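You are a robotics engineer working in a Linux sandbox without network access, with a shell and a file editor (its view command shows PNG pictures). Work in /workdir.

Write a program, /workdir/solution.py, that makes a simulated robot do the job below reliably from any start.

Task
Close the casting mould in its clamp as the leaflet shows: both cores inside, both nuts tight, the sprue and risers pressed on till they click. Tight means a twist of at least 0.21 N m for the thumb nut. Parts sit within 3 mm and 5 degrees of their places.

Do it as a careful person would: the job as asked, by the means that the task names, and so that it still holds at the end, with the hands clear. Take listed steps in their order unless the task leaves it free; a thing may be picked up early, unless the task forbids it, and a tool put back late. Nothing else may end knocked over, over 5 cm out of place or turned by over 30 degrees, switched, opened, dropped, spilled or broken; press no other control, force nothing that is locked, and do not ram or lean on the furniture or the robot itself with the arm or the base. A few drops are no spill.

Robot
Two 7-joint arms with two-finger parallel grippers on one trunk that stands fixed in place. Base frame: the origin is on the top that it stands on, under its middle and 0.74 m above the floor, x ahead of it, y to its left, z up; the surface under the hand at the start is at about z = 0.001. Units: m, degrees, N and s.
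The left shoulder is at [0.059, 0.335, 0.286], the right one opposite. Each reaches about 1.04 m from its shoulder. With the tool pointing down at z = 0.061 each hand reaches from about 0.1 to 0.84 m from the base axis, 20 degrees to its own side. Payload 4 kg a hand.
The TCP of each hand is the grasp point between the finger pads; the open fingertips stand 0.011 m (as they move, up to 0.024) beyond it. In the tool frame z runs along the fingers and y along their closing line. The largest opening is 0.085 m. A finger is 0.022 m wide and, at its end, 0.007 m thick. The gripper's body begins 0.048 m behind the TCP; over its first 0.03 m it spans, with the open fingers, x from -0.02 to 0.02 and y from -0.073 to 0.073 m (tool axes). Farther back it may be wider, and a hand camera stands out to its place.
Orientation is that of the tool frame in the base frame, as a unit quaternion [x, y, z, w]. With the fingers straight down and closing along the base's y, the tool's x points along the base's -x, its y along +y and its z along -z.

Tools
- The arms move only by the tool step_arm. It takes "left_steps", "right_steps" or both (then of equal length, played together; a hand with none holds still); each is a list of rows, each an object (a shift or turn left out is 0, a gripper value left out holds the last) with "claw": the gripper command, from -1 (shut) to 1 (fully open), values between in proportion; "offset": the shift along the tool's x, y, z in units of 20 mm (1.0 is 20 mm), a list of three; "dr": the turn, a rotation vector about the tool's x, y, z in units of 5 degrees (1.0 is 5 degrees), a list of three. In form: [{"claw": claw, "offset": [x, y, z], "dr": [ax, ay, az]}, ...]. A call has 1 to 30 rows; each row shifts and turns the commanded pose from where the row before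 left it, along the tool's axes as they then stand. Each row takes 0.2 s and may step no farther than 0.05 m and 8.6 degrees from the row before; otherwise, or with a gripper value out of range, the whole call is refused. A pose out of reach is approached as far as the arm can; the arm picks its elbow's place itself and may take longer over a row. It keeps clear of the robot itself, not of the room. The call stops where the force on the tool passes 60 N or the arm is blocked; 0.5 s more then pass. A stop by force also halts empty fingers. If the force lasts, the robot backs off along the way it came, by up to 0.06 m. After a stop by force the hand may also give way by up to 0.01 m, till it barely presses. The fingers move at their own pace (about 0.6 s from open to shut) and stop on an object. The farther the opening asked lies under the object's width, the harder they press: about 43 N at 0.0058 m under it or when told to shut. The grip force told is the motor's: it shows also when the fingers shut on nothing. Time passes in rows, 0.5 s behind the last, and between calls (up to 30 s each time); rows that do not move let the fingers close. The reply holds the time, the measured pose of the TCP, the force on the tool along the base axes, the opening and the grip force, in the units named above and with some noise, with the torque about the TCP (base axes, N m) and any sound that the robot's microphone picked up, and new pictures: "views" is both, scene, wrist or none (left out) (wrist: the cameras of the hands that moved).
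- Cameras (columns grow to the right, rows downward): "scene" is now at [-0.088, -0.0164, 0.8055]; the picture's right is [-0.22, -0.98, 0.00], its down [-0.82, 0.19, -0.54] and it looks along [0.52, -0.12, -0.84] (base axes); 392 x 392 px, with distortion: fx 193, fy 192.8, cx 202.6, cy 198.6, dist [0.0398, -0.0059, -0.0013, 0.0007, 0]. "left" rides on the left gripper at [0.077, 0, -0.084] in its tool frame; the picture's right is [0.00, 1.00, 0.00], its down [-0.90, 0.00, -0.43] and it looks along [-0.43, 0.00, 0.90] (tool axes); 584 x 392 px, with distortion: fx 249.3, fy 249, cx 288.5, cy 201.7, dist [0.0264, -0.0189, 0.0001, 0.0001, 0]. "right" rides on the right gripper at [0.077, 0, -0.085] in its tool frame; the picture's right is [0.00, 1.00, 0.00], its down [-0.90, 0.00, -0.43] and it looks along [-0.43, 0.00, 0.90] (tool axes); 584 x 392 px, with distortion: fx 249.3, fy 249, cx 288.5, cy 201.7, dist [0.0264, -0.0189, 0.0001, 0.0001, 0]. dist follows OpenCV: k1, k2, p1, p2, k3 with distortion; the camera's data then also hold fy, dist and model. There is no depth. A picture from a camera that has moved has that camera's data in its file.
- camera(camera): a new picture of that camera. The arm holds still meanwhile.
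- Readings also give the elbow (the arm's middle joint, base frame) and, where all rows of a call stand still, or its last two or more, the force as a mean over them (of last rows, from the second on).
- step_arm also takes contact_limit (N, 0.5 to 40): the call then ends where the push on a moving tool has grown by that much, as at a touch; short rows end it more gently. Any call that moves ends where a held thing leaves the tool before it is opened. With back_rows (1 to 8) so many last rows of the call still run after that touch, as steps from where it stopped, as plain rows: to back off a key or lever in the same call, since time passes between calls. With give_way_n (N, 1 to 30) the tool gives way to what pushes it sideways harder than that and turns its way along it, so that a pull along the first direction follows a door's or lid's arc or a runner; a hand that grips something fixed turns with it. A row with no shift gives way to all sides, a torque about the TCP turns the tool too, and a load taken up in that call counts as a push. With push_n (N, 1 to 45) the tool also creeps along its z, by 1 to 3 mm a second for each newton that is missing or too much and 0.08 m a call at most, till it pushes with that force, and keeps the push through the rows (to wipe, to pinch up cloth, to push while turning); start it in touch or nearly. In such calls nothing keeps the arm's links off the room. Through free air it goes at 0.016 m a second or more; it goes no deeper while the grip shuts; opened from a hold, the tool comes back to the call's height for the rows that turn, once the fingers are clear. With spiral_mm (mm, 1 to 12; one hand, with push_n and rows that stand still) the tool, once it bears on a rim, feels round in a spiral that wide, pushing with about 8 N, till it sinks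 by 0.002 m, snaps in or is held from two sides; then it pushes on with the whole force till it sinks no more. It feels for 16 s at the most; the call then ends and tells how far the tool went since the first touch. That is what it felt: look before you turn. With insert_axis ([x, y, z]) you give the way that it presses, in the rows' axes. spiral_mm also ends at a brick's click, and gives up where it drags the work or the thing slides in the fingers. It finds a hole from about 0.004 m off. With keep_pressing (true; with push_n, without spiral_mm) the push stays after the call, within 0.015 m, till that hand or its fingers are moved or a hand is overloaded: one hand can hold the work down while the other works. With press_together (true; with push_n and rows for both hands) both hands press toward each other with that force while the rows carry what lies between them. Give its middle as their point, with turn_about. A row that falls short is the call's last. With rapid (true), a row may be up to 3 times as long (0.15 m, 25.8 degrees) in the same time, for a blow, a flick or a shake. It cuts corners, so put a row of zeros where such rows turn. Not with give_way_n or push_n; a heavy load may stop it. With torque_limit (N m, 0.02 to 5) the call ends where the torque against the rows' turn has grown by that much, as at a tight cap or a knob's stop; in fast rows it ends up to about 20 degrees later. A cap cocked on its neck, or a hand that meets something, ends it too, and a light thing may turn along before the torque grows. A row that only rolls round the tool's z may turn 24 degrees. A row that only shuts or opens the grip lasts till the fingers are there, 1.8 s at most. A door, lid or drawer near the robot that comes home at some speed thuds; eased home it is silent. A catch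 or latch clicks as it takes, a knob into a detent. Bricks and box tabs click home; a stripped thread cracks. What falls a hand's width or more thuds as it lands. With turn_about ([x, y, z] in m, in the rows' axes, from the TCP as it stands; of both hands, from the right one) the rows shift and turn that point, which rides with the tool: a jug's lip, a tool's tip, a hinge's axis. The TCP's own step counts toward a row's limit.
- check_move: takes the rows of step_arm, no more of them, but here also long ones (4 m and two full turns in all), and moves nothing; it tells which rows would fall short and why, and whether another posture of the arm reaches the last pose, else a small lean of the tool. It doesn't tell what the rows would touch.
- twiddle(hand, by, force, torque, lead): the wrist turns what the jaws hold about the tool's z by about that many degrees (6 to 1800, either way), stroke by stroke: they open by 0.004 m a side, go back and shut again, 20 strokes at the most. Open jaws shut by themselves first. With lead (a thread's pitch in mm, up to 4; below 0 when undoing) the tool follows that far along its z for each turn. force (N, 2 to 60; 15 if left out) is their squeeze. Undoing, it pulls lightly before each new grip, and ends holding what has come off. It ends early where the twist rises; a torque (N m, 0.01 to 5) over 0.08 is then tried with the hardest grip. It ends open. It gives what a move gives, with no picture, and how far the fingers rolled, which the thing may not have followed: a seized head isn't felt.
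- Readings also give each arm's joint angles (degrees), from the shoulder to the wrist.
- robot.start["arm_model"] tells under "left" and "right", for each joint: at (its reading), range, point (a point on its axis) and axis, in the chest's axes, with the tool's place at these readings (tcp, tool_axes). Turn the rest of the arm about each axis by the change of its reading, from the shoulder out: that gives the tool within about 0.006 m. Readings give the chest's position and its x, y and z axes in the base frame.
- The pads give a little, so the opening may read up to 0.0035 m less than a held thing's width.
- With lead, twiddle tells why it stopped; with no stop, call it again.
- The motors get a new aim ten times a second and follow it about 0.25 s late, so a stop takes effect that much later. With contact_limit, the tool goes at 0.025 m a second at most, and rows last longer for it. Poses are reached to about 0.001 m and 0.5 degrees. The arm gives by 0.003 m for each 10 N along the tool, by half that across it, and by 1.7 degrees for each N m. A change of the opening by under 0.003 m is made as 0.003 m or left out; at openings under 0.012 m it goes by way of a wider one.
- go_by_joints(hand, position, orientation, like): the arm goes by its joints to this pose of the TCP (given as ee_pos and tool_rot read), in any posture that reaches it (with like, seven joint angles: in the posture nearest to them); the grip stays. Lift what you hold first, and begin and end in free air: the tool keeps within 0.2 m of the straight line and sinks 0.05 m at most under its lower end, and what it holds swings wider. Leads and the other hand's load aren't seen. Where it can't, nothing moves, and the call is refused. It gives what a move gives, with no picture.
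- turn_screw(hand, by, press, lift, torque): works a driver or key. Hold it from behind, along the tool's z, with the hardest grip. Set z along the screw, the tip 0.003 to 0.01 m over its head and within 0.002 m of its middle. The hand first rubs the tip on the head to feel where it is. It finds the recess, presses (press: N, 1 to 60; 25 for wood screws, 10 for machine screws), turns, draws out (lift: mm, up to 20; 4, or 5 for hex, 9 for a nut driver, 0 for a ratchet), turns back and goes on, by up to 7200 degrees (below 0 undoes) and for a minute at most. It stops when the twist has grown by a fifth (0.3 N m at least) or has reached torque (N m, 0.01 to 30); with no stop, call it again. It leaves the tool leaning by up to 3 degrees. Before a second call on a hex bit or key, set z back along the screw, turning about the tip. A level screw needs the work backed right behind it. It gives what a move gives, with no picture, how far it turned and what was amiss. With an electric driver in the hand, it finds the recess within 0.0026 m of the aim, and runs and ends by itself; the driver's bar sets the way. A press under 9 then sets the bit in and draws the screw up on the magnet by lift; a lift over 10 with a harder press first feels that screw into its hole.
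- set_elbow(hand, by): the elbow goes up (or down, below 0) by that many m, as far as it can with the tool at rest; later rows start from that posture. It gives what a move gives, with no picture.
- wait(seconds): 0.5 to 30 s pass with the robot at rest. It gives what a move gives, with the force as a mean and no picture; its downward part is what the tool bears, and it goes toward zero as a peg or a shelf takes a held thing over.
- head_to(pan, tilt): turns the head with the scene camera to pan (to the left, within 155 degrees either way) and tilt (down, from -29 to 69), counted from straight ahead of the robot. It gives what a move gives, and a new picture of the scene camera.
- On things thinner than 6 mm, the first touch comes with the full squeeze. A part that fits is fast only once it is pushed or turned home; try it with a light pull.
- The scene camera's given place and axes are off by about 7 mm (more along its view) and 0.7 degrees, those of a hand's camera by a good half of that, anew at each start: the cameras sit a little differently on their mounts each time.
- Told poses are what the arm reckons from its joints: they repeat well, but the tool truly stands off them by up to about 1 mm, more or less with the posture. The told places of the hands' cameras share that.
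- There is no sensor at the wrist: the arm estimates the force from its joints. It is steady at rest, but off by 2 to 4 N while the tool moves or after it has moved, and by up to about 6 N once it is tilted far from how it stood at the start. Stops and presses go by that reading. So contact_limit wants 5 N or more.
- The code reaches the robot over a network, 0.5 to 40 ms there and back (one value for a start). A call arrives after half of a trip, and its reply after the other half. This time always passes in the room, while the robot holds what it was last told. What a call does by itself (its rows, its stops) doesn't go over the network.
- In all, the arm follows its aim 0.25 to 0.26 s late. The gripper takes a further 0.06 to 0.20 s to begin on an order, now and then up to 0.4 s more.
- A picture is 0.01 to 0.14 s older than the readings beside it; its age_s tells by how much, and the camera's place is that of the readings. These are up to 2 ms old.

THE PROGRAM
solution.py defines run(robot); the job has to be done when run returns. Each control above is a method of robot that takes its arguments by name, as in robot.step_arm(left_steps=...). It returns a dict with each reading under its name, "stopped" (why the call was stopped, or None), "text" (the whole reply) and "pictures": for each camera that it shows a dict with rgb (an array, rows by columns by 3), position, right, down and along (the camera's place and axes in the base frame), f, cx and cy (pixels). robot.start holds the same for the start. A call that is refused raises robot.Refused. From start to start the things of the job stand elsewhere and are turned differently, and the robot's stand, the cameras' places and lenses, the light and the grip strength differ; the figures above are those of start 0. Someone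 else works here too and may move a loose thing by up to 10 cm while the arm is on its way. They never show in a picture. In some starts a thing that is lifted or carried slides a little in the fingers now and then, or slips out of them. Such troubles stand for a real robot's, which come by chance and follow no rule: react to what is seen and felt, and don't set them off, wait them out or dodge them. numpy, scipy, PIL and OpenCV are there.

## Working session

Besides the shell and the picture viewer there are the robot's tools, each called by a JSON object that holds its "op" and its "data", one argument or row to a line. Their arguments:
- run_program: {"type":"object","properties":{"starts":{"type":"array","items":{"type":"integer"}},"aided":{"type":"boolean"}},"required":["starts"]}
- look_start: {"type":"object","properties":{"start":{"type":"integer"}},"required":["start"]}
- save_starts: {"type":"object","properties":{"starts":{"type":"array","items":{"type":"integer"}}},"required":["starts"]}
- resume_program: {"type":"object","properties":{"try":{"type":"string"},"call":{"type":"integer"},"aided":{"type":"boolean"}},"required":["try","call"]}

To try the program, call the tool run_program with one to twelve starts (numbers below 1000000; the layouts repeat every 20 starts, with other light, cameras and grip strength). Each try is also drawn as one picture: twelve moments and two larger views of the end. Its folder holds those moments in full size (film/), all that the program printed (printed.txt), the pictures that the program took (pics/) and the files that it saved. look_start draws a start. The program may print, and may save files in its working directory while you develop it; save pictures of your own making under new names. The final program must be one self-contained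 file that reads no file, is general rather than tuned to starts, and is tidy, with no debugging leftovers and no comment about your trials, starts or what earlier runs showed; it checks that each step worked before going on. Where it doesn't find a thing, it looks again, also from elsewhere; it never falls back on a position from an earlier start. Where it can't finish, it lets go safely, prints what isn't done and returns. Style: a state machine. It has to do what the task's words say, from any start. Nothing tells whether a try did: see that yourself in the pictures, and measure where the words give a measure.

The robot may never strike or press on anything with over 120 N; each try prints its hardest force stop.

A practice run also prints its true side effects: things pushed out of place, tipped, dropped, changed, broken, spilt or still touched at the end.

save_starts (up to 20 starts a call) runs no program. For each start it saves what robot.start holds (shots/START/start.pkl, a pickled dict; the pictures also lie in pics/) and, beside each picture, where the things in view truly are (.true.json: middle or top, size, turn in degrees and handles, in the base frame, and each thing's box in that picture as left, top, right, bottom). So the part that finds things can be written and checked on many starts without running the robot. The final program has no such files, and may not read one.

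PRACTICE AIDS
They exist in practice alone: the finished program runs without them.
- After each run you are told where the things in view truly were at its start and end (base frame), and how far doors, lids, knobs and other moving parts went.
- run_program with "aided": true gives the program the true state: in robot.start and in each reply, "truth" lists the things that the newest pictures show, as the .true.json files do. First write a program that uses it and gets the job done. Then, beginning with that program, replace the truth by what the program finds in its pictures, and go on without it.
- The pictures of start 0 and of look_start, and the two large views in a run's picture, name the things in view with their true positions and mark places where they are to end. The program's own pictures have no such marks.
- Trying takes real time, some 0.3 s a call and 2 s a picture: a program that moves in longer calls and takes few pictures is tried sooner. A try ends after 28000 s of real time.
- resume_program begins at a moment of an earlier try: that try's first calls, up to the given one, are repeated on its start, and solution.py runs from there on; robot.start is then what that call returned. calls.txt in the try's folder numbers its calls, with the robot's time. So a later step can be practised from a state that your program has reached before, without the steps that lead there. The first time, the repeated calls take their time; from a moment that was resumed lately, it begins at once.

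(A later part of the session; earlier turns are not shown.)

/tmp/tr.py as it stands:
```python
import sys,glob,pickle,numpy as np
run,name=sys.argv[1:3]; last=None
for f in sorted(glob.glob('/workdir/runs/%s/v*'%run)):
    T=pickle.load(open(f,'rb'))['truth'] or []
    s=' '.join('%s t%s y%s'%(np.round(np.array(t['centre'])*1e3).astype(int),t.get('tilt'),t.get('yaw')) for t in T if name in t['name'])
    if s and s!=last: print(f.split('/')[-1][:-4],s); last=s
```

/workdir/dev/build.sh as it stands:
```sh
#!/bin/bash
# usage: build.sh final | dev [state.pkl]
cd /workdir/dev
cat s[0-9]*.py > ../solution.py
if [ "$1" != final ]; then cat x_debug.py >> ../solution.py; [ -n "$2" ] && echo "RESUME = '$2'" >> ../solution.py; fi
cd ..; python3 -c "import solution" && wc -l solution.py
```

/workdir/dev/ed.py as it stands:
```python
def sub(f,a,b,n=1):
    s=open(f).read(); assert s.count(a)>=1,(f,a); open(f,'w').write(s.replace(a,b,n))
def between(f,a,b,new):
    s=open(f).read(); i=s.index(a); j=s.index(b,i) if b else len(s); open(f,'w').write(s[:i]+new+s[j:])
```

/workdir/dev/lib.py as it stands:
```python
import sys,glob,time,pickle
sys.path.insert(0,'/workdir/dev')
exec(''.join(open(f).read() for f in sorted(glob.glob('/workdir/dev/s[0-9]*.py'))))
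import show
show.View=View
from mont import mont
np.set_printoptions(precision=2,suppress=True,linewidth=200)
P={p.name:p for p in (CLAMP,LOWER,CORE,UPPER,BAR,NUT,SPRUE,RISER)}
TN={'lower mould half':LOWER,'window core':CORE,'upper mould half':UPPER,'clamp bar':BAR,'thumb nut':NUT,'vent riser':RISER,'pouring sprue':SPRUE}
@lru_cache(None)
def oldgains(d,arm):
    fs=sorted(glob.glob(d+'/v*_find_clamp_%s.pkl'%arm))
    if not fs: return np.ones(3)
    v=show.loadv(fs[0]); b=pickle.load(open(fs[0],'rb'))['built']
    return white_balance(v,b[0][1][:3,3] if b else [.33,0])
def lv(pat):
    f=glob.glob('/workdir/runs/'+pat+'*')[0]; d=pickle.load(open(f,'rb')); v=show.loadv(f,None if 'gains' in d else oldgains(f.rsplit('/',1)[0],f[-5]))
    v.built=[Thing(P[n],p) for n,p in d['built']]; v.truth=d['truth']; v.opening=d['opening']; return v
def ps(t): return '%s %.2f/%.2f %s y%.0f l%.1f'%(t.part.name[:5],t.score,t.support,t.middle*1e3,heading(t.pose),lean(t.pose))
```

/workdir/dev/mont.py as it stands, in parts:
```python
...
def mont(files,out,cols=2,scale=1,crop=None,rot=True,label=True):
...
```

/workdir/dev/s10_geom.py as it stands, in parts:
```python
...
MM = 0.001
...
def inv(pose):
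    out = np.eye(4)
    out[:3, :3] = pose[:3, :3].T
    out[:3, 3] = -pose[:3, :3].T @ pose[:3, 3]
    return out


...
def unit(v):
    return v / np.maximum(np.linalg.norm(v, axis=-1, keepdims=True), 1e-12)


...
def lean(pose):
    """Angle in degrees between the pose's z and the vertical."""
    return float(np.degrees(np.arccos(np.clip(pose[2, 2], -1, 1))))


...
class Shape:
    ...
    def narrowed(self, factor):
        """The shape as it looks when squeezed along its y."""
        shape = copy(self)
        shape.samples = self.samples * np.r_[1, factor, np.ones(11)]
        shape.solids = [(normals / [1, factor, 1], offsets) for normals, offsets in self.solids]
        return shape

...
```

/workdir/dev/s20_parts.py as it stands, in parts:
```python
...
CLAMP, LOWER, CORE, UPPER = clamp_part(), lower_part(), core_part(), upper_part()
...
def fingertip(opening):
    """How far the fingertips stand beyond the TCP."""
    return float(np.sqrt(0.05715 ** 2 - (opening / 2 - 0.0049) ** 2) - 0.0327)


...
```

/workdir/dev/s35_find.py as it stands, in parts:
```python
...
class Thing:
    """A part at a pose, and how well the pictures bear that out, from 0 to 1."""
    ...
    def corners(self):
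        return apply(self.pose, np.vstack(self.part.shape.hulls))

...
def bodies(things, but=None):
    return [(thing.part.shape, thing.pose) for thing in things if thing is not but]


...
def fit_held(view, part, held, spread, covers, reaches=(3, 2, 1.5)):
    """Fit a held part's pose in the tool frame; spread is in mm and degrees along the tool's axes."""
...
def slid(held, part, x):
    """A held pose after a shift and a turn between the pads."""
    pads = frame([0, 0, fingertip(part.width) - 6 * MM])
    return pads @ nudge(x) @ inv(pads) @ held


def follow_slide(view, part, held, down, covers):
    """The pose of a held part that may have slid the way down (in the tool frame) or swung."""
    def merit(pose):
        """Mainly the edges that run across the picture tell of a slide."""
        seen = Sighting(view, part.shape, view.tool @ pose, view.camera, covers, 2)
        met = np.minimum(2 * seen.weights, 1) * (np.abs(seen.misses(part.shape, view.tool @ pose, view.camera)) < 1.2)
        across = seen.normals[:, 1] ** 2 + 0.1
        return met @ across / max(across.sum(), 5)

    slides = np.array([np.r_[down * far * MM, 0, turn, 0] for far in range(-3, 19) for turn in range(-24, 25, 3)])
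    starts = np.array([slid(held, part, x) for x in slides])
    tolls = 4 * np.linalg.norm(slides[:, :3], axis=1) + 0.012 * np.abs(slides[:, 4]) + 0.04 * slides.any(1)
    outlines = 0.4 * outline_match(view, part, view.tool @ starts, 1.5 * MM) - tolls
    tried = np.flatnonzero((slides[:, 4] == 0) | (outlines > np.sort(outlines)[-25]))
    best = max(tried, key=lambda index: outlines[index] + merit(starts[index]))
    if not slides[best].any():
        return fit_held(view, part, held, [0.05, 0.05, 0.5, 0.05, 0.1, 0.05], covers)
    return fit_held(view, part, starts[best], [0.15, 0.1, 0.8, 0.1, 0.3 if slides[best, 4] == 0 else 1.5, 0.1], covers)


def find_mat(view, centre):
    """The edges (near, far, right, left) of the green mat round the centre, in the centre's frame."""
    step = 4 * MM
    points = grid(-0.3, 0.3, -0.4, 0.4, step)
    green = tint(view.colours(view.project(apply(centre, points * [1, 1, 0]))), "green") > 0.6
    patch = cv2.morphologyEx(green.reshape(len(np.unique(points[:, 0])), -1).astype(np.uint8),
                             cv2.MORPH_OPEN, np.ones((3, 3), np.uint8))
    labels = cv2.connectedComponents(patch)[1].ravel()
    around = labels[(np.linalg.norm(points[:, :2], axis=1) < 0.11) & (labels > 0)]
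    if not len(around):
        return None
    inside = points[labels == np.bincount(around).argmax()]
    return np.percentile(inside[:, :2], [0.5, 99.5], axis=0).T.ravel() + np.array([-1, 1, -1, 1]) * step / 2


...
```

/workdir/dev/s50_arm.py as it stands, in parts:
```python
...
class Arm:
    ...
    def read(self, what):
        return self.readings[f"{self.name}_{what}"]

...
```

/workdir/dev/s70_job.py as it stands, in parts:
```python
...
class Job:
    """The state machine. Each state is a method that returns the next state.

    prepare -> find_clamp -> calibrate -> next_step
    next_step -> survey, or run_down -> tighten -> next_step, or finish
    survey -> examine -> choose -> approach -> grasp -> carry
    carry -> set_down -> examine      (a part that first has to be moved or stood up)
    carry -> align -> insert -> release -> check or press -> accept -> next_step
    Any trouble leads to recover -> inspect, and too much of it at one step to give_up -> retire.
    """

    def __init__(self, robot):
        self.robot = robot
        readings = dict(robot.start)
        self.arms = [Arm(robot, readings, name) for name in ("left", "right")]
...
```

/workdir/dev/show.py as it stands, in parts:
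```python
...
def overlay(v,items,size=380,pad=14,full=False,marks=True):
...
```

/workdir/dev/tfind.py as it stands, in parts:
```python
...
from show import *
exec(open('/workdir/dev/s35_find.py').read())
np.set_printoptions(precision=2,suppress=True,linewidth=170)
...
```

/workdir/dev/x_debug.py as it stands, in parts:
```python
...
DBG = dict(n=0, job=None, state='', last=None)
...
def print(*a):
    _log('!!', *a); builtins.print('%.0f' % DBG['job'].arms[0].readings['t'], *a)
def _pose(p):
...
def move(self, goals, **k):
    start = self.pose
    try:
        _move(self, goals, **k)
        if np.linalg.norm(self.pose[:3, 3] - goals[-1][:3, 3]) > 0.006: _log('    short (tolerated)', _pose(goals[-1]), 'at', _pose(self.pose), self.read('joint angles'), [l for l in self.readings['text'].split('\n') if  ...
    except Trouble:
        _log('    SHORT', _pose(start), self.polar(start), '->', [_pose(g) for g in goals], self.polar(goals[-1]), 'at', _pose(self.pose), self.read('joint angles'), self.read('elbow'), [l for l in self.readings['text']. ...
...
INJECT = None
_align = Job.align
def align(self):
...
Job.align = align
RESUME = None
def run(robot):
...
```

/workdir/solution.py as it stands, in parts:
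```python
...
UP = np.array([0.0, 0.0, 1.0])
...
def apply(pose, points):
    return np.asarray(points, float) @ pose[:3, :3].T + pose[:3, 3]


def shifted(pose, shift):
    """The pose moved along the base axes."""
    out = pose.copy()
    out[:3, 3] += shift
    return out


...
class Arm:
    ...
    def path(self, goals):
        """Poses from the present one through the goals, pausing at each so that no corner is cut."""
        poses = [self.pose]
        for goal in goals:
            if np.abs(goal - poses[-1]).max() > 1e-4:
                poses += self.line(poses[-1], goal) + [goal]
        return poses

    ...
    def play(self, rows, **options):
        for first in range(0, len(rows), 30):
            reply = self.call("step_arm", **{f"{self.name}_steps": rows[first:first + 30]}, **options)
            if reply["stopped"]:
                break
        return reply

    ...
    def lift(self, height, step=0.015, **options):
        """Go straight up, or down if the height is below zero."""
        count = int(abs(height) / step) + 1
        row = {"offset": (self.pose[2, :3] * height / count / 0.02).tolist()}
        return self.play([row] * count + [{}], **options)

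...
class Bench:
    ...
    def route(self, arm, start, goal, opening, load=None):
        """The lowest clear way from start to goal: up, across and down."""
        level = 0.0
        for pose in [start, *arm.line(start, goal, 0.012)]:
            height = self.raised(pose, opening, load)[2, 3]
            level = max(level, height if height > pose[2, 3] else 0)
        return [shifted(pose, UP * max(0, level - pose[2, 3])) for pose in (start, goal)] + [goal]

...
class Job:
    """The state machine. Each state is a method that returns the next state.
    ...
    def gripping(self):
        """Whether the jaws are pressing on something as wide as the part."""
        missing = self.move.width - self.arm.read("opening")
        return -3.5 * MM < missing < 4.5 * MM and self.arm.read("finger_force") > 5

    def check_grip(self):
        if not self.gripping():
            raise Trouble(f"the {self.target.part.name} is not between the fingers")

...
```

```bash
cd /workdir; cat > /tmp/t18.py <<'E'
exec(open('/workdir/dev/lib.py').read())
ims=[];ims2=[]
for run,n in (('027_start49',27),('027_start50',26),('027_start52',87),('027_start55',99),('027_start54',77)):
    g=lv('%s/v%03d'%(run,n-1)); v=lv('%s/v%03d'%(run,n)); name,p0=g.items[0]
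    prior=v.tool@inv(g.tool)@p0
    ims+=[show.overlay(g,[(name,p0)],300,14)]
    ims2+=[show.overlay(v,[(name,prior),v.items[0]],300,14)]
mont(ims+ims2,'/workdir/a.png',5,rot=False)
E
python3 /tmp/t18.py
```

```text
(no output)
```

View /workdir/a.png

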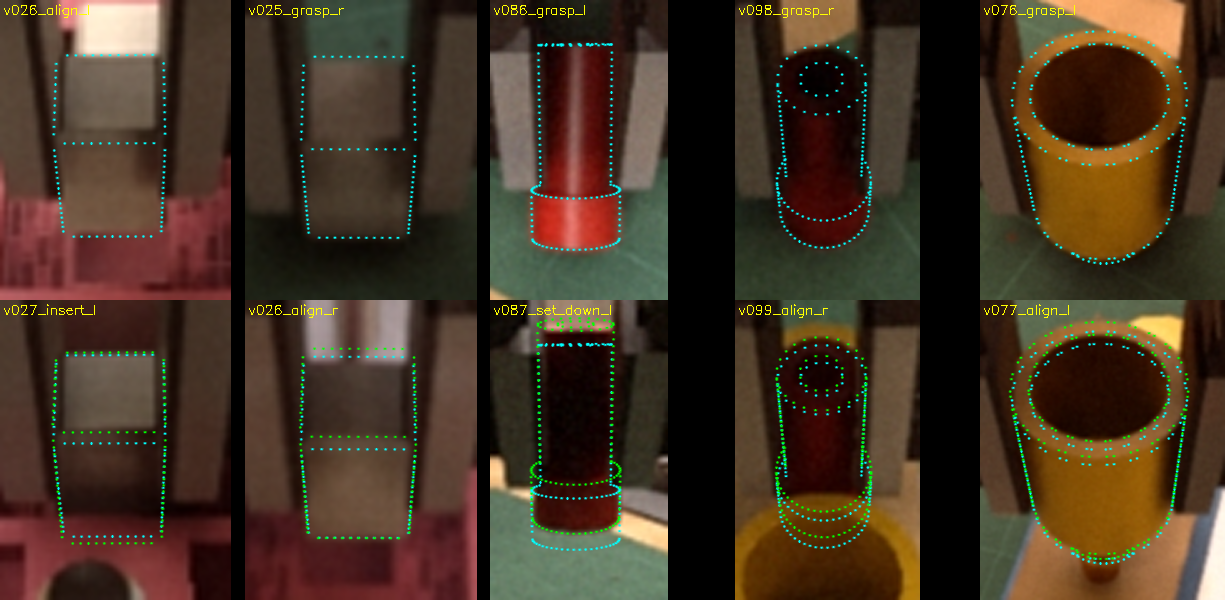

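```bash
cd /workdir; cat > dev/tslide.py <<'E'
"""follow_slide on saved views against the truth"""
exec(open('/workdir/dev/lib.py').read())
import collections,os
from multiprocessing import Pool
if len(sys.argv)>2: exec(open(sys.argv[2]).read())
def one(d):
    out=[]; run=d.split('/')[-1]; fs=[f.split('/')[-1] for f in sorted(glob.glob(d+'/v*'))]
    for i,f in enumerate(fs):
        if not ('align' in f or 'set_down' in f) or 'grasp' not in fs[i-1]: continue
        g,v=lv(run+'/'+fs[i-1][:4]),lv(run+'/'+f[:4])
        if not v.truth or not g.items or not v.items: continue
        n,p0=g.items[0]; part=P[n]
        def true(view,pose):
            m=Thing(part,pose).middle; T=[t for t in view.truth if TN.get(t['name']) is part]
            if not T: return None
            t=min(T,key=lambda t:np.linalg.norm(t['centre']-m)); return (t['centre']-m)@view.tool[:3,:3]*1e3,t['tilt']
        held=inv(g.tool)@p0; a=true(g,p0); b=true(v,v.tool@held)
        if a is None or b is None or np.linalg.norm(b[0])>15 or np.linalg.norm(a[0])>4: continue
        sq=replace(part,shape=part.shape.narrowed(v.opening/part.width)) if part.soft and v.opening<part.width+2*MM else part
        h=follow_slide(v,sq,held,-unit(v.tool[2,:3]+g.tool[2,:3]),bodies(v.built)); c=true(v,v.tool@h)
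        def terr(pose,t): d=abs(lean(pose)-t); return min(d,abs(180-lean(pose)-t)) if part is CORE else d
        out.append((n,'align' if 'align' in f else 'set',np.hypot(*c[0][[0,2]]),terr(v.tool@h,c[1]),np.hypot(*b[0][[0,2]]),terr(v.tool@held,c[1]),run[1:3]+run[8:]+'/'+f[:4],c[0].round(1),b[0].round(1)))
    return out
with Pool(2) as p: R=sum(p.map(one,sorted(sum((glob.glob('/workdir/runs/'+p) for p in sys.argv[1].split(',')),[]))),[])
D=collections.defaultdict(list)
for r in R: D[r[:2]].append(r[2:])
for k,v in sorted(D.items()):
    A=np.array([x[:4] for x in v]); print('%-17s%-6sn%3d'%(*k,len(v)),'rms pos %.2f tilt %.2f | unmoved pos %.2f tilt %.2f'%tuple(np.sqrt((A**2).mean(0))),'bad:',' '.join('%s(%.1f,%.0f|%.1f,%.0f)'%(x[4],*x[:4]) for x in v if x[0]>2.2 or x[1]>2.6))
E
time python3 dev/tslide.py '019_*,02[4-7]_*'
```

```text
clamp bar        align n  1 rms pos 3.78 tilt 0.39 | unmoved pos 0.80 tilt 0.90 bad: 27t51/v038(3.8,0|0.8,1)
core             align n 82 rms pos 1.05 tilt 1.31 | unmoved pos 0.95 tilt 0.95 bad: 19t11/v026(1.4,3|0.9,0) 19t5/v027(0.2,3|0.3,0) 19t7/v026(1.1,3|0.8,0) 19t9/v020(0.7,3|1.0,0) 24t21/v027(1.2,3|1.2,3) 24t28/v036(0.4,3|0.8,0) 25t13/v036(0.7,3|0.7,3) 26t40/v025(2.2,2|1.4,1) 26t45/v026(1.1,3|0.7,0) 27t50/v026(1.6,4|0.3,0)
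core             set   n 10 rms pos 1.34 tilt 5.77 | unmoved pos 1.63 tilt 5.66 bad: 25t13/v053(0.5,9|0.1,9) 25t13/v057(2.4,2|2.6,2) 25t15/v034(0.9,3|0.8,3) 25t21/v034(1.9,15|1.9,15) 27t41/v029(0.4,4|0.7,1)
lower mould half align n 45 rms pos 1.24 tilt 0.43 | unmoved pos 2.33 tilt 0.58 bad: 24t13/v011(3.8,0|3.9,0) 24t13/v021(4.2,0|4.7,3) 24t13/v047(3.6,0|3.6,0) 27t53/v014(2.3,0|2.3,0)
lower mould half set   n  5 rms pos 0.63 tilt 0.44 | unmoved pos 0.65 tilt 0.44 bad: 
riser            align n 60 rms pos 0.80 tilt 0.73 | unmoved pos 0.90 tilt 0.60 bad: 
riser            set   n118 rms pos 0.98 tilt 1.07 | unmoved pos 1.05 tilt 0.76 bad: 19t18/v087(0.7,3|1.6,0) 19t6/v078(0.8,4|0.2,0) 24t20/v090(1.0,3|0.3,0) 27t46/v098(3.1,1|3.0,1) 27t52/v087(2.5,6|3.5,4) 27t54/v086(2.4,1|1.9,2)
sprue            align n 30 rms pos 0.85 tilt 0.41 | unmoved pos 1.03 tilt 0.41 bad: 
sprue            set   n 56 rms pos 1.23 tilt 23.22 | unmoved pos 1.14 tilt 23.90 bad: 24t19/v063(1.1,3|1.3,0) 24t19/v067(4.0,174|0.5,179) 24t36/v067(2.2,0|2.1,0) 27t53/v061(2.4,0|2.4,0) 27t56/v086(2.8,1|2.4,0)
thumb nut        align n 69 rms pos 1.37 tilt 37.52 | unmoved pos 0.92 tilt 37.52 bad: 24t28/v068(2.4,4|2.3,4) 26t45/v062(4.7,180|1.1,180) 26t45/v073(5.5,180|0.7,180) 26t45/v088(5.7,180|0.9,180)
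thumb nut        set   n  8 rms pos 1.10 tilt 26.81 | unmoved pos 1.64 tilt 25.32 bad: 25t21/v123(1.0,5|0.5,0) 26t45/v069(1.6,52|2.3,50) 26t45/v084(1.1,55|3.2,51)
upper mould half align n 51 rms pos 1.74 tilt 61.66 | unmoved pos 1.94 tilt 61.66 bad: 25t12/v081(2.2,0|3.2,0) 25t12/v098(2.3,1|2.3,1) 25t13/v102(3.9,180|3.9,180) 25t13/v116(4.2,180|4.1,180) 25t13/v133(4.7,180|4.7,180) 25t15/v069(4.1,180|4.0,180) 25t15/v083(3.8,180|3.8,180) 25t15/v117(4.3,180|4.4,180)
upper mould half set   n  4 rms pos 2.68 tilt 89.34 | unmoved pos 4.20 tilt 89.35 bad: 25t12/v063(2.2,0|2.3,0) 25t15/v065(4.8,179|5.0,179)
real	0m43.266s
user	1m22.006s
sys	0m1.171s
```

```bash
cd /workdir; mk(){ python3 - "$@" <<'E'
import sys,re
s=open('/workdir/dev/s35_find.py').read(); f=s[s.index('def follow_slide'):s.index('def find_mat')]
for a,b in zip(sys.argv[1::2],sys.argv[2::2]):
    assert a in f,a; f=f.replace(a,b)
open('/tmp/var.py','w').write(f)
E
python3 dev/tslide.py '019_*,02[4-7]_*' /tmp/var.py | grep "^core  *align\|^riser\|^sprue  *align\|^lower.*align" | cut -c1-330; }
echo A; mk '0.012 * np.abs' '0.03 * np.abs'
echo B; mk '0.012 * np.abs' '0.03 * np.abs' 'across.sum(), 5)' 'across.sum(), 25)' 'range(-3, 19)' 'range(-2, 19)'
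echo C; mk '0.012 * np.abs' '0.05 * np.abs' 'across.sum(), 5)' 'across.sum(), 25)' '0.04 * slides.any(1)' '0.08 * slides.any(1)'
```

```text
A
core             align n 82 rms pos 1.08 tilt 1.13 | unmoved pos 0.95 tilt 0.95 bad: 19t5/v027(3.0,3|0.3,0) 19t9/v020(0.7,3|1.0,0) 24t21/v027(1.2,3|1.2,3) 25t13/v036(0.7,3|0.7,3) 27t50/v026(1.6,4|0.3,0)
lower mould half align n 45 rms pos 1.24 tilt 0.43 | unmoved pos 2.33 tilt 0.58 bad: 24t13/v011(3.8,0|3.9,0) 24t13/v021(4.2,0|4.7,3) 24t13/v047(3.6,0|3.6,0) 27t53/v014(2.3,0|2.3,0)
riser            align n 60 rms pos 0.80 tilt 0.60 | unmoved pos 0.90 tilt 0.60 bad: 
riser            set   n118 rms pos 1.01 tilt 0.84 | unmoved pos 1.05 tilt 0.76 bad: 19t18/v087(0.7,3|1.6,0) 19t7/v084(0.6,3|2.0,3) 27t46/v098(3.1,1|3.0,1) 27t52/v087(3.4,4|3.5,4) 27t54/v086(2.4,1|1.9,2)
sprue            align n 30 rms pos 0.85 tilt 0.41 | unmoved pos 1.03 tilt 0.41 bad: 
B
core             align n 82 rms pos 2.04 tilt 1.13 | unmoved pos 0.95 tilt 0.95 bad: 19t11/v026(1.3,3|0.9,0) 19t5/v027(15.9,0|0.3,0) 19t9/v020(0.7,3|1.0,0) 24t21/v027(1.2,3|1.2,3) 25t13/v036(0.7,3|0.7,3) 27t50/v026(1.6,4|0.3,0)
lower mould half align n 45 rms pos 1.24 tilt 0.43 | unmoved pos 2.33 tilt 0.58 bad: 24t13/v011(3.8,0|3.9,0) 24t13/v021(4.2,0|4.7,3) 24t13/v047(3.6,0|3.6,0) 27t53/v014(2.3,0|2.3,0)
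riser            align n 60 rms pos 0.79 tilt 0.69 | unmoved pos 0.90 tilt 0.60 bad: 
riser            set   n118 rms pos 0.97 tilt 0.76 | unmoved pos 1.05 tilt 0.76 bad: 19t18/v087(0.7,3|1.6,0) 19t7/v084(0.6,3|2.0,3) 27t46/v098(3.0,1|3.0,1) 27t52/v087(2.8,1|3.5,4)
sprue            align n 30 rms pos 0.85 tilt 0.41 | unmoved pos 1.03 tilt 0.41 bad: 
C
core             align n 82 rms pos 1.07 tilt 1.00 | unmoved pos 0.95 tilt 0.95 bad: 19t5/v027(3.0,3|0.3,0) 24t21/v027(1.2,3|1.2,3) 25t13/v036(0.7,3|0.7,3)
lower mould half align n 45 rms pos 1.28 tilt 0.58 | unmoved pos 2.33 tilt 0.58 bad: 24t13/v011(3.8,0|3.9,0) 24t13/v021(4.7,3|4.7,3) 24t13/v047(3.6,0|3.6,0) 27t53/v014(2.3,0|2.3,0)
riser            align n 60 rms pos 0.80 tilt 0.60 | unmoved pos 0.90 tilt 0.60 bad: 
riser            set   n118 rms pos 1.06 tilt 0.76 | unmoved pos 1.05 tilt 0.76 bad: 19t7/v084(0.6,3|2.0,3) 27t46/v098(4.5,1|3.0,1) 27t52/v087(3.4,4|3.5,4) 27t54/v086(2.4,1|1.9,2)
sprue            align n 30 rms pos 0.85 tilt 0.41 | unmoved pos 1.03 tilt 0.41 bad: 
```

```bash
cd /workdir/dev; python3 - <<'E'
from ed import *
sub('s35_find.py','''    slides = np.array([np.r_[down * far * MM, 0, turn, 0] for far in range(-3, 19) for turn in range(-24, 25, 3)])
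''','''    depth = fingertip(part.width) - Thing(part, held).corners[:, 2].min()
    slides = np.array([np.r_[down * far * MM, 0, turn, 0] for far in range(-3, 19) for turn in range(-24, 25, 3)
                       if far <= 0 or far * MM * down[2] < depth - 1.5 * MM])
''')
sub('s35_find.py','0.012 * np.abs(slides[:, 4])','0.03 * np.abs(slides[:, 4])')
sub('s35_find.py','across.sum(), 5)','across.sum(), 25)')
E
cd ..; python3 dev/tslide.py '019_*,02[4-7]_*' | grep -v "^upper\|^thumb\|^clamp" | cut -c1-330; python3 /tmp/tr.py 024_start19 "pouring sprue"; grep -n "examine: the left arm" -B3 runs/027_start46/log.txt | cut -c1-600; grep -n "" runs/027_start52/log.txt | head -4
```

```text
core             align n 82 rms pos 1.08 tilt 1.27 | unmoved pos 0.95 tilt 0.95 bad: 19t10/v022(2.7,2|0.3,2) 19t11/v026(1.4,3|0.9,0) 19t5/v027(0.2,3|0.3,0) 19t9/v020(0.7,3|1.0,0) 24t21/v027(1.2,3|1.2,3) 24t28/v036(0.4,3|0.8,0) 25t13/v036(0.7,3|0.7,3) 26t45/v026(1.1,3|0.7,0) 27t50/v026(1.6,4|0.3,0)
core             set   n 10 rms pos 1.46 tilt 5.66 | unmoved pos 1.63 tilt 5.66 bad: 25t13/v053(0.5,9|0.1,9) 25t13/v057(2.4,2|2.6,2) 25t15/v034(1.9,3|0.8,3) 25t21/v034(1.9,15|1.9,15)
lower mould half align n 45 rms pos 1.24 tilt 0.43 | unmoved pos 2.33 tilt 0.58 bad: 24t13/v011(3.8,0|3.9,0) 24t13/v021(4.2,0|4.7,3) 24t13/v047(3.6,0|3.6,0) 27t53/v014(2.3,0|2.3,0)
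lower mould half set   n  5 rms pos 0.63 tilt 0.44 | unmoved pos 0.65 tilt 0.44 bad: 
riser            align n 60 rms pos 0.79 tilt 0.69 | unmoved pos 0.90 tilt 0.60 bad: 
riser            set   n118 rms pos 1.01 tilt 0.84 | unmoved pos 1.05 tilt 0.76 bad: 19t18/v087(0.7,3|1.6,0) 19t7/v084(0.6,3|2.0,3) 27t46/v098(3.1,1|3.0,1) 27t52/v087(3.4,4|3.5,4) 27t54/v086(2.4,1|1.9,2)
sprue            align n 30 rms pos 0.85 tilt 0.41 | unmoved pos 1.03 tilt 0.41 bad: 
sprue            set   n 56 rms pos 1.09 tilt 23.90 | unmoved pos 1.14 tilt 23.90 bad: 24t19/v067(0.5,179|0.5,179) 24t36/v067(2.2,0|2.1,0) 27t53/v061(2.4,0|2.4,0) 27t56/v086(2.8,1|2.4,0)
v000_find_clamp_l [ 483 -120   17] t90 y-15.0
v062_grasp_l [ 483 -119   17] t90 y-104.0
v063_set_down_l [253 -37  39] t0 y-31.0
v064_examine_l [253 -39  22] t0 y-31.0
v067_set_down_l [ 402 -164   38] t1 y87.0
v068_examine_l [ 404 -160   22] t0 y88.0
v071_align_l [388  45 110] t1 y102.0
v072_survey_l [388  45  90] t0 y103.0
405- 898.3       {'contact_limit': 7} [402.3 -305.4 27.7] y90.1 l179.8 F [-1.0, -0.2, 2.4] T [0.17, -0.2, 0.01] op 0.012 46.9  
406- 899.2 examine r riser
407- 911.9     SHORT [311.8 554.8 365.0] y-139.0 l179.7 [  0.33  41.59 179.37] -> ['[311.8 554.8 365.0] y-139.0 l179.7', '[392.1 -265.1 284.4] y102.8 l180.0', '[392.1 -265.1 79.4] y102.8 l180.0'] [  0.68 -61.19 164.03] at [430.3 -224.9 111.3] y108.1 l179.9 [55.1, 59.6, -3.5, 44.9, 3.2, 75.5, 14.3] [0.272, 0.0359, 0.499] ["left joints allow a turn about the tool's z of: [180.0, -210.0]"]
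408: 911.9 !! examine: the left arm fell short of its goal (None)
1:   0.0 prepare l 
2:  18.3 find_clamp l 
3:  23.8     fit1 clamp 0.01/0.63 [338.3 -2.4 -3.4] y89.8 l0.2 moved [-0.71  0.3  -4.65] v000 
4:  23.8     fit1 clamp 0.09/0.36 [208.1 -288.6 1.7] y100.9 l0.2 moved [ 0.42  0.31 -0.03] v000 
```

```bash
cd /workdir/dev; python3 - <<'E'
from ed import *
between('s35_find.py','''    depth = fingertip(part.width) - Thing(part, held)''','''    starts = np.array([slid(''','''    depth = fingertip(part.width) - Thing(part, held).corners[:, 2].min()
    step = np.degrees(4 * MM / np.ptp(part.shape.skin, axis=0).max())
    turns = step * np.arange(-int(24 / step), int(24 / step) + 1)
    slides = np.array([np.r_[down * far, 0, turn, 0] for far in np.arange(-3, 19) * MM for turn in turns
                       if far <= 0 or far * down[2] < depth - 1.5 * MM])
''')
sub('s35_find.py','0.03 * np.abs(slides[:, 4])','0.02 * np.abs(slides[:, 4])')
between('s35_find.py','''    return fit_held(view, part, starts[best], [0.15''','''

def find_mat''','''    swing = step / 3 if slides[best, 4] else 0.3
    return fit_held(view, part, starts[best], [0.15, 0.1, 0.8, 0.1, swing, 0.1], covers)
''')
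E
cd ..; python3 dev/tslide.py '019_*,02[4-7]_*' | grep -v "^clamp" | cut -c1-300
```

```text
core             align n 82 rms pos 1.07 tilt 1.22 | unmoved pos 0.95 tilt 0.95 bad: 19t5/v027(2.7,0|0.3,0) 24t12/v024(1.3,7|1.4,2) 24t21/v027(1.2,3|1.2,3) 25t13/v036(0.7,3|0.7,3)
core             set   n 10 rms pos 1.46 tilt 5.66 | unmoved pos 1.63 tilt 5.66 bad: 25t13/v053(0.5,9|0.1,9) 25t13/v057(2.4,2|2.6,2) 25t15/v034(1.9,3|0.8,3) 25t21/v034(1.9,15|1.9,15)
lower mould half align n 45 rms pos 1.24 tilt 0.42 | unmoved pos 2.33 tilt 0.58 bad: 24t13/v011(3.8,0|3.9,0) 24t13/v021(4.2,0|4.7,3) 24t13/v047(3.6,0|3.6,0) 27t53/v014(2.3,0|2.3,0)
lower mould half set   n  5 rms pos 0.63 tilt 0.44 | unmoved pos 0.65 tilt 0.44 bad: 
riser            align n 60 rms pos 0.80 tilt 0.60 | unmoved pos 0.90 tilt 0.60 bad: 
riser            set   n118 rms pos 1.11 tilt 0.76 | unmoved pos 1.05 tilt 0.76 bad: 19t4/v080(3.0,1|1.2,1) 19t7/v084(0.6,3|2.0,3) 27t46/v098(4.5,1|3.0,1) 27t52/v087(3.4,4|3.5,4) 27t54/v086(3.1,2|1.9,2)
sprue            align n 30 rms pos 0.85 tilt 0.41 | unmoved pos 1.03 tilt 0.41 bad: 
sprue            set   n 56 rms pos 1.10 tilt 23.90 | unmoved pos 1.14 tilt 23.90 bad: 24t19/v067(0.5,179|0.5,179) 24t36/v067(2.2,0|2.1,0) 27t41/v087(2.3,3|2.5,3) 27t53/v061(2.4,0|2.4,0) 27t56/v086(2.5,0|2.4,0)
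thumb nut        align n 69 rms pos 1.37 tilt 37.52 | unmoved pos 0.92 tilt 37.52 bad: 24t28/v068(2.4,4|2.3,4) 26t45/v062(4.7,180|1.1,180) 26t45/v073(5.5,180|0.7,180) 26t45/v088(5.7,180|0.9,180)
thumb nut        set   n  8 rms pos 1.08 tilt 25.33 | unmoved pos 1.64 tilt 25.32 bad: 26t45/v069(1.3,50|2.3,50) 26t45/v084(1.5,51|3.2,51)
upper mould half align n 51 rms pos 1.74 tilt 61.66 | unmoved pos 1.94 tilt 61.66 bad: 25t12/v081(2.2,0|3.2,0) 25t12/v098(2.3,1|2.3,1) 25t13/v102(3.9,180|3.9,180) 25t13/v116(4.2,180|4.1,180) 25t13/v133(4.7,180|4.7,180) 25t15/v069(4.1,180|4.0,180) 25t15/v083(3.8,180|3.8,180) 25t15/v117(4.3,180|4.4,18
upper mould half set   n  4 rms pos 2.68 tilt 89.34 | unmoved pos 4.20 tilt 89.35 bad: 25t12/v063(2.2,0|2.3,0) 25t15/v065(4.8,179|5.0,179)
```

```bash
cd /workdir/dev; python3 - <<'E'
from ed import *
between('x_debug.py','_align = Job.align','RESUME = None','''_carry = Job.carry
def carry(self):
    key = len(self.bench.built); arm = self.arm; rng = np.random.default_rng(int(arm.readings['t'] * 1000) + key)
    if INJECT and key in INJECT and key not in DBG.setdefault('dropped', set()) and (self.move.into_seat or rng.random() < .5):
        DBG['dropped'].add(key); arm.lift(0.015)
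        goal = shifted(self.move.goal @ inv(self.held), UP * (0.016 + self.step.entry * MM * self.move.into_seat))
        rows = arm.rows(arm.path(self.bench.route(arm, arm.pose, goal, arm.read('opening'), apply(self.held, self.target.part.shape.skin))))
        k = int(rng.integers(min(2, len(rows) - 1), min(len(rows), 26))); rows = rows[:k + 3]
        rows[k]['claw'] = (self.move.width + 7 * MM) / 0.0425 - 1; arm.play(rows)
        print('INJECT', self.target.part.name, np.round((arm.pose @ self.held)[:3, 3] * 1e3))
    return _carry(self) if self.gripping() else self.check_grip()
carry.__name__ = 'carry'; Job.carry = carry
''')
sub('x_debug.py',"builtins.print('%.0f' % DBG['job'].arms[0].readings['t'], *a)","a[0] in ('slide', 'heard') or builtins.print('%.0f' % DBG['job'].arms[0].readings['t'], *[str(x)[:75] for x in a])")
E
cd ..; dev/build.sh dev; echo "INJECT = set(range(1, 11))" >> solution.py
```

```text
1987 solution.py
```

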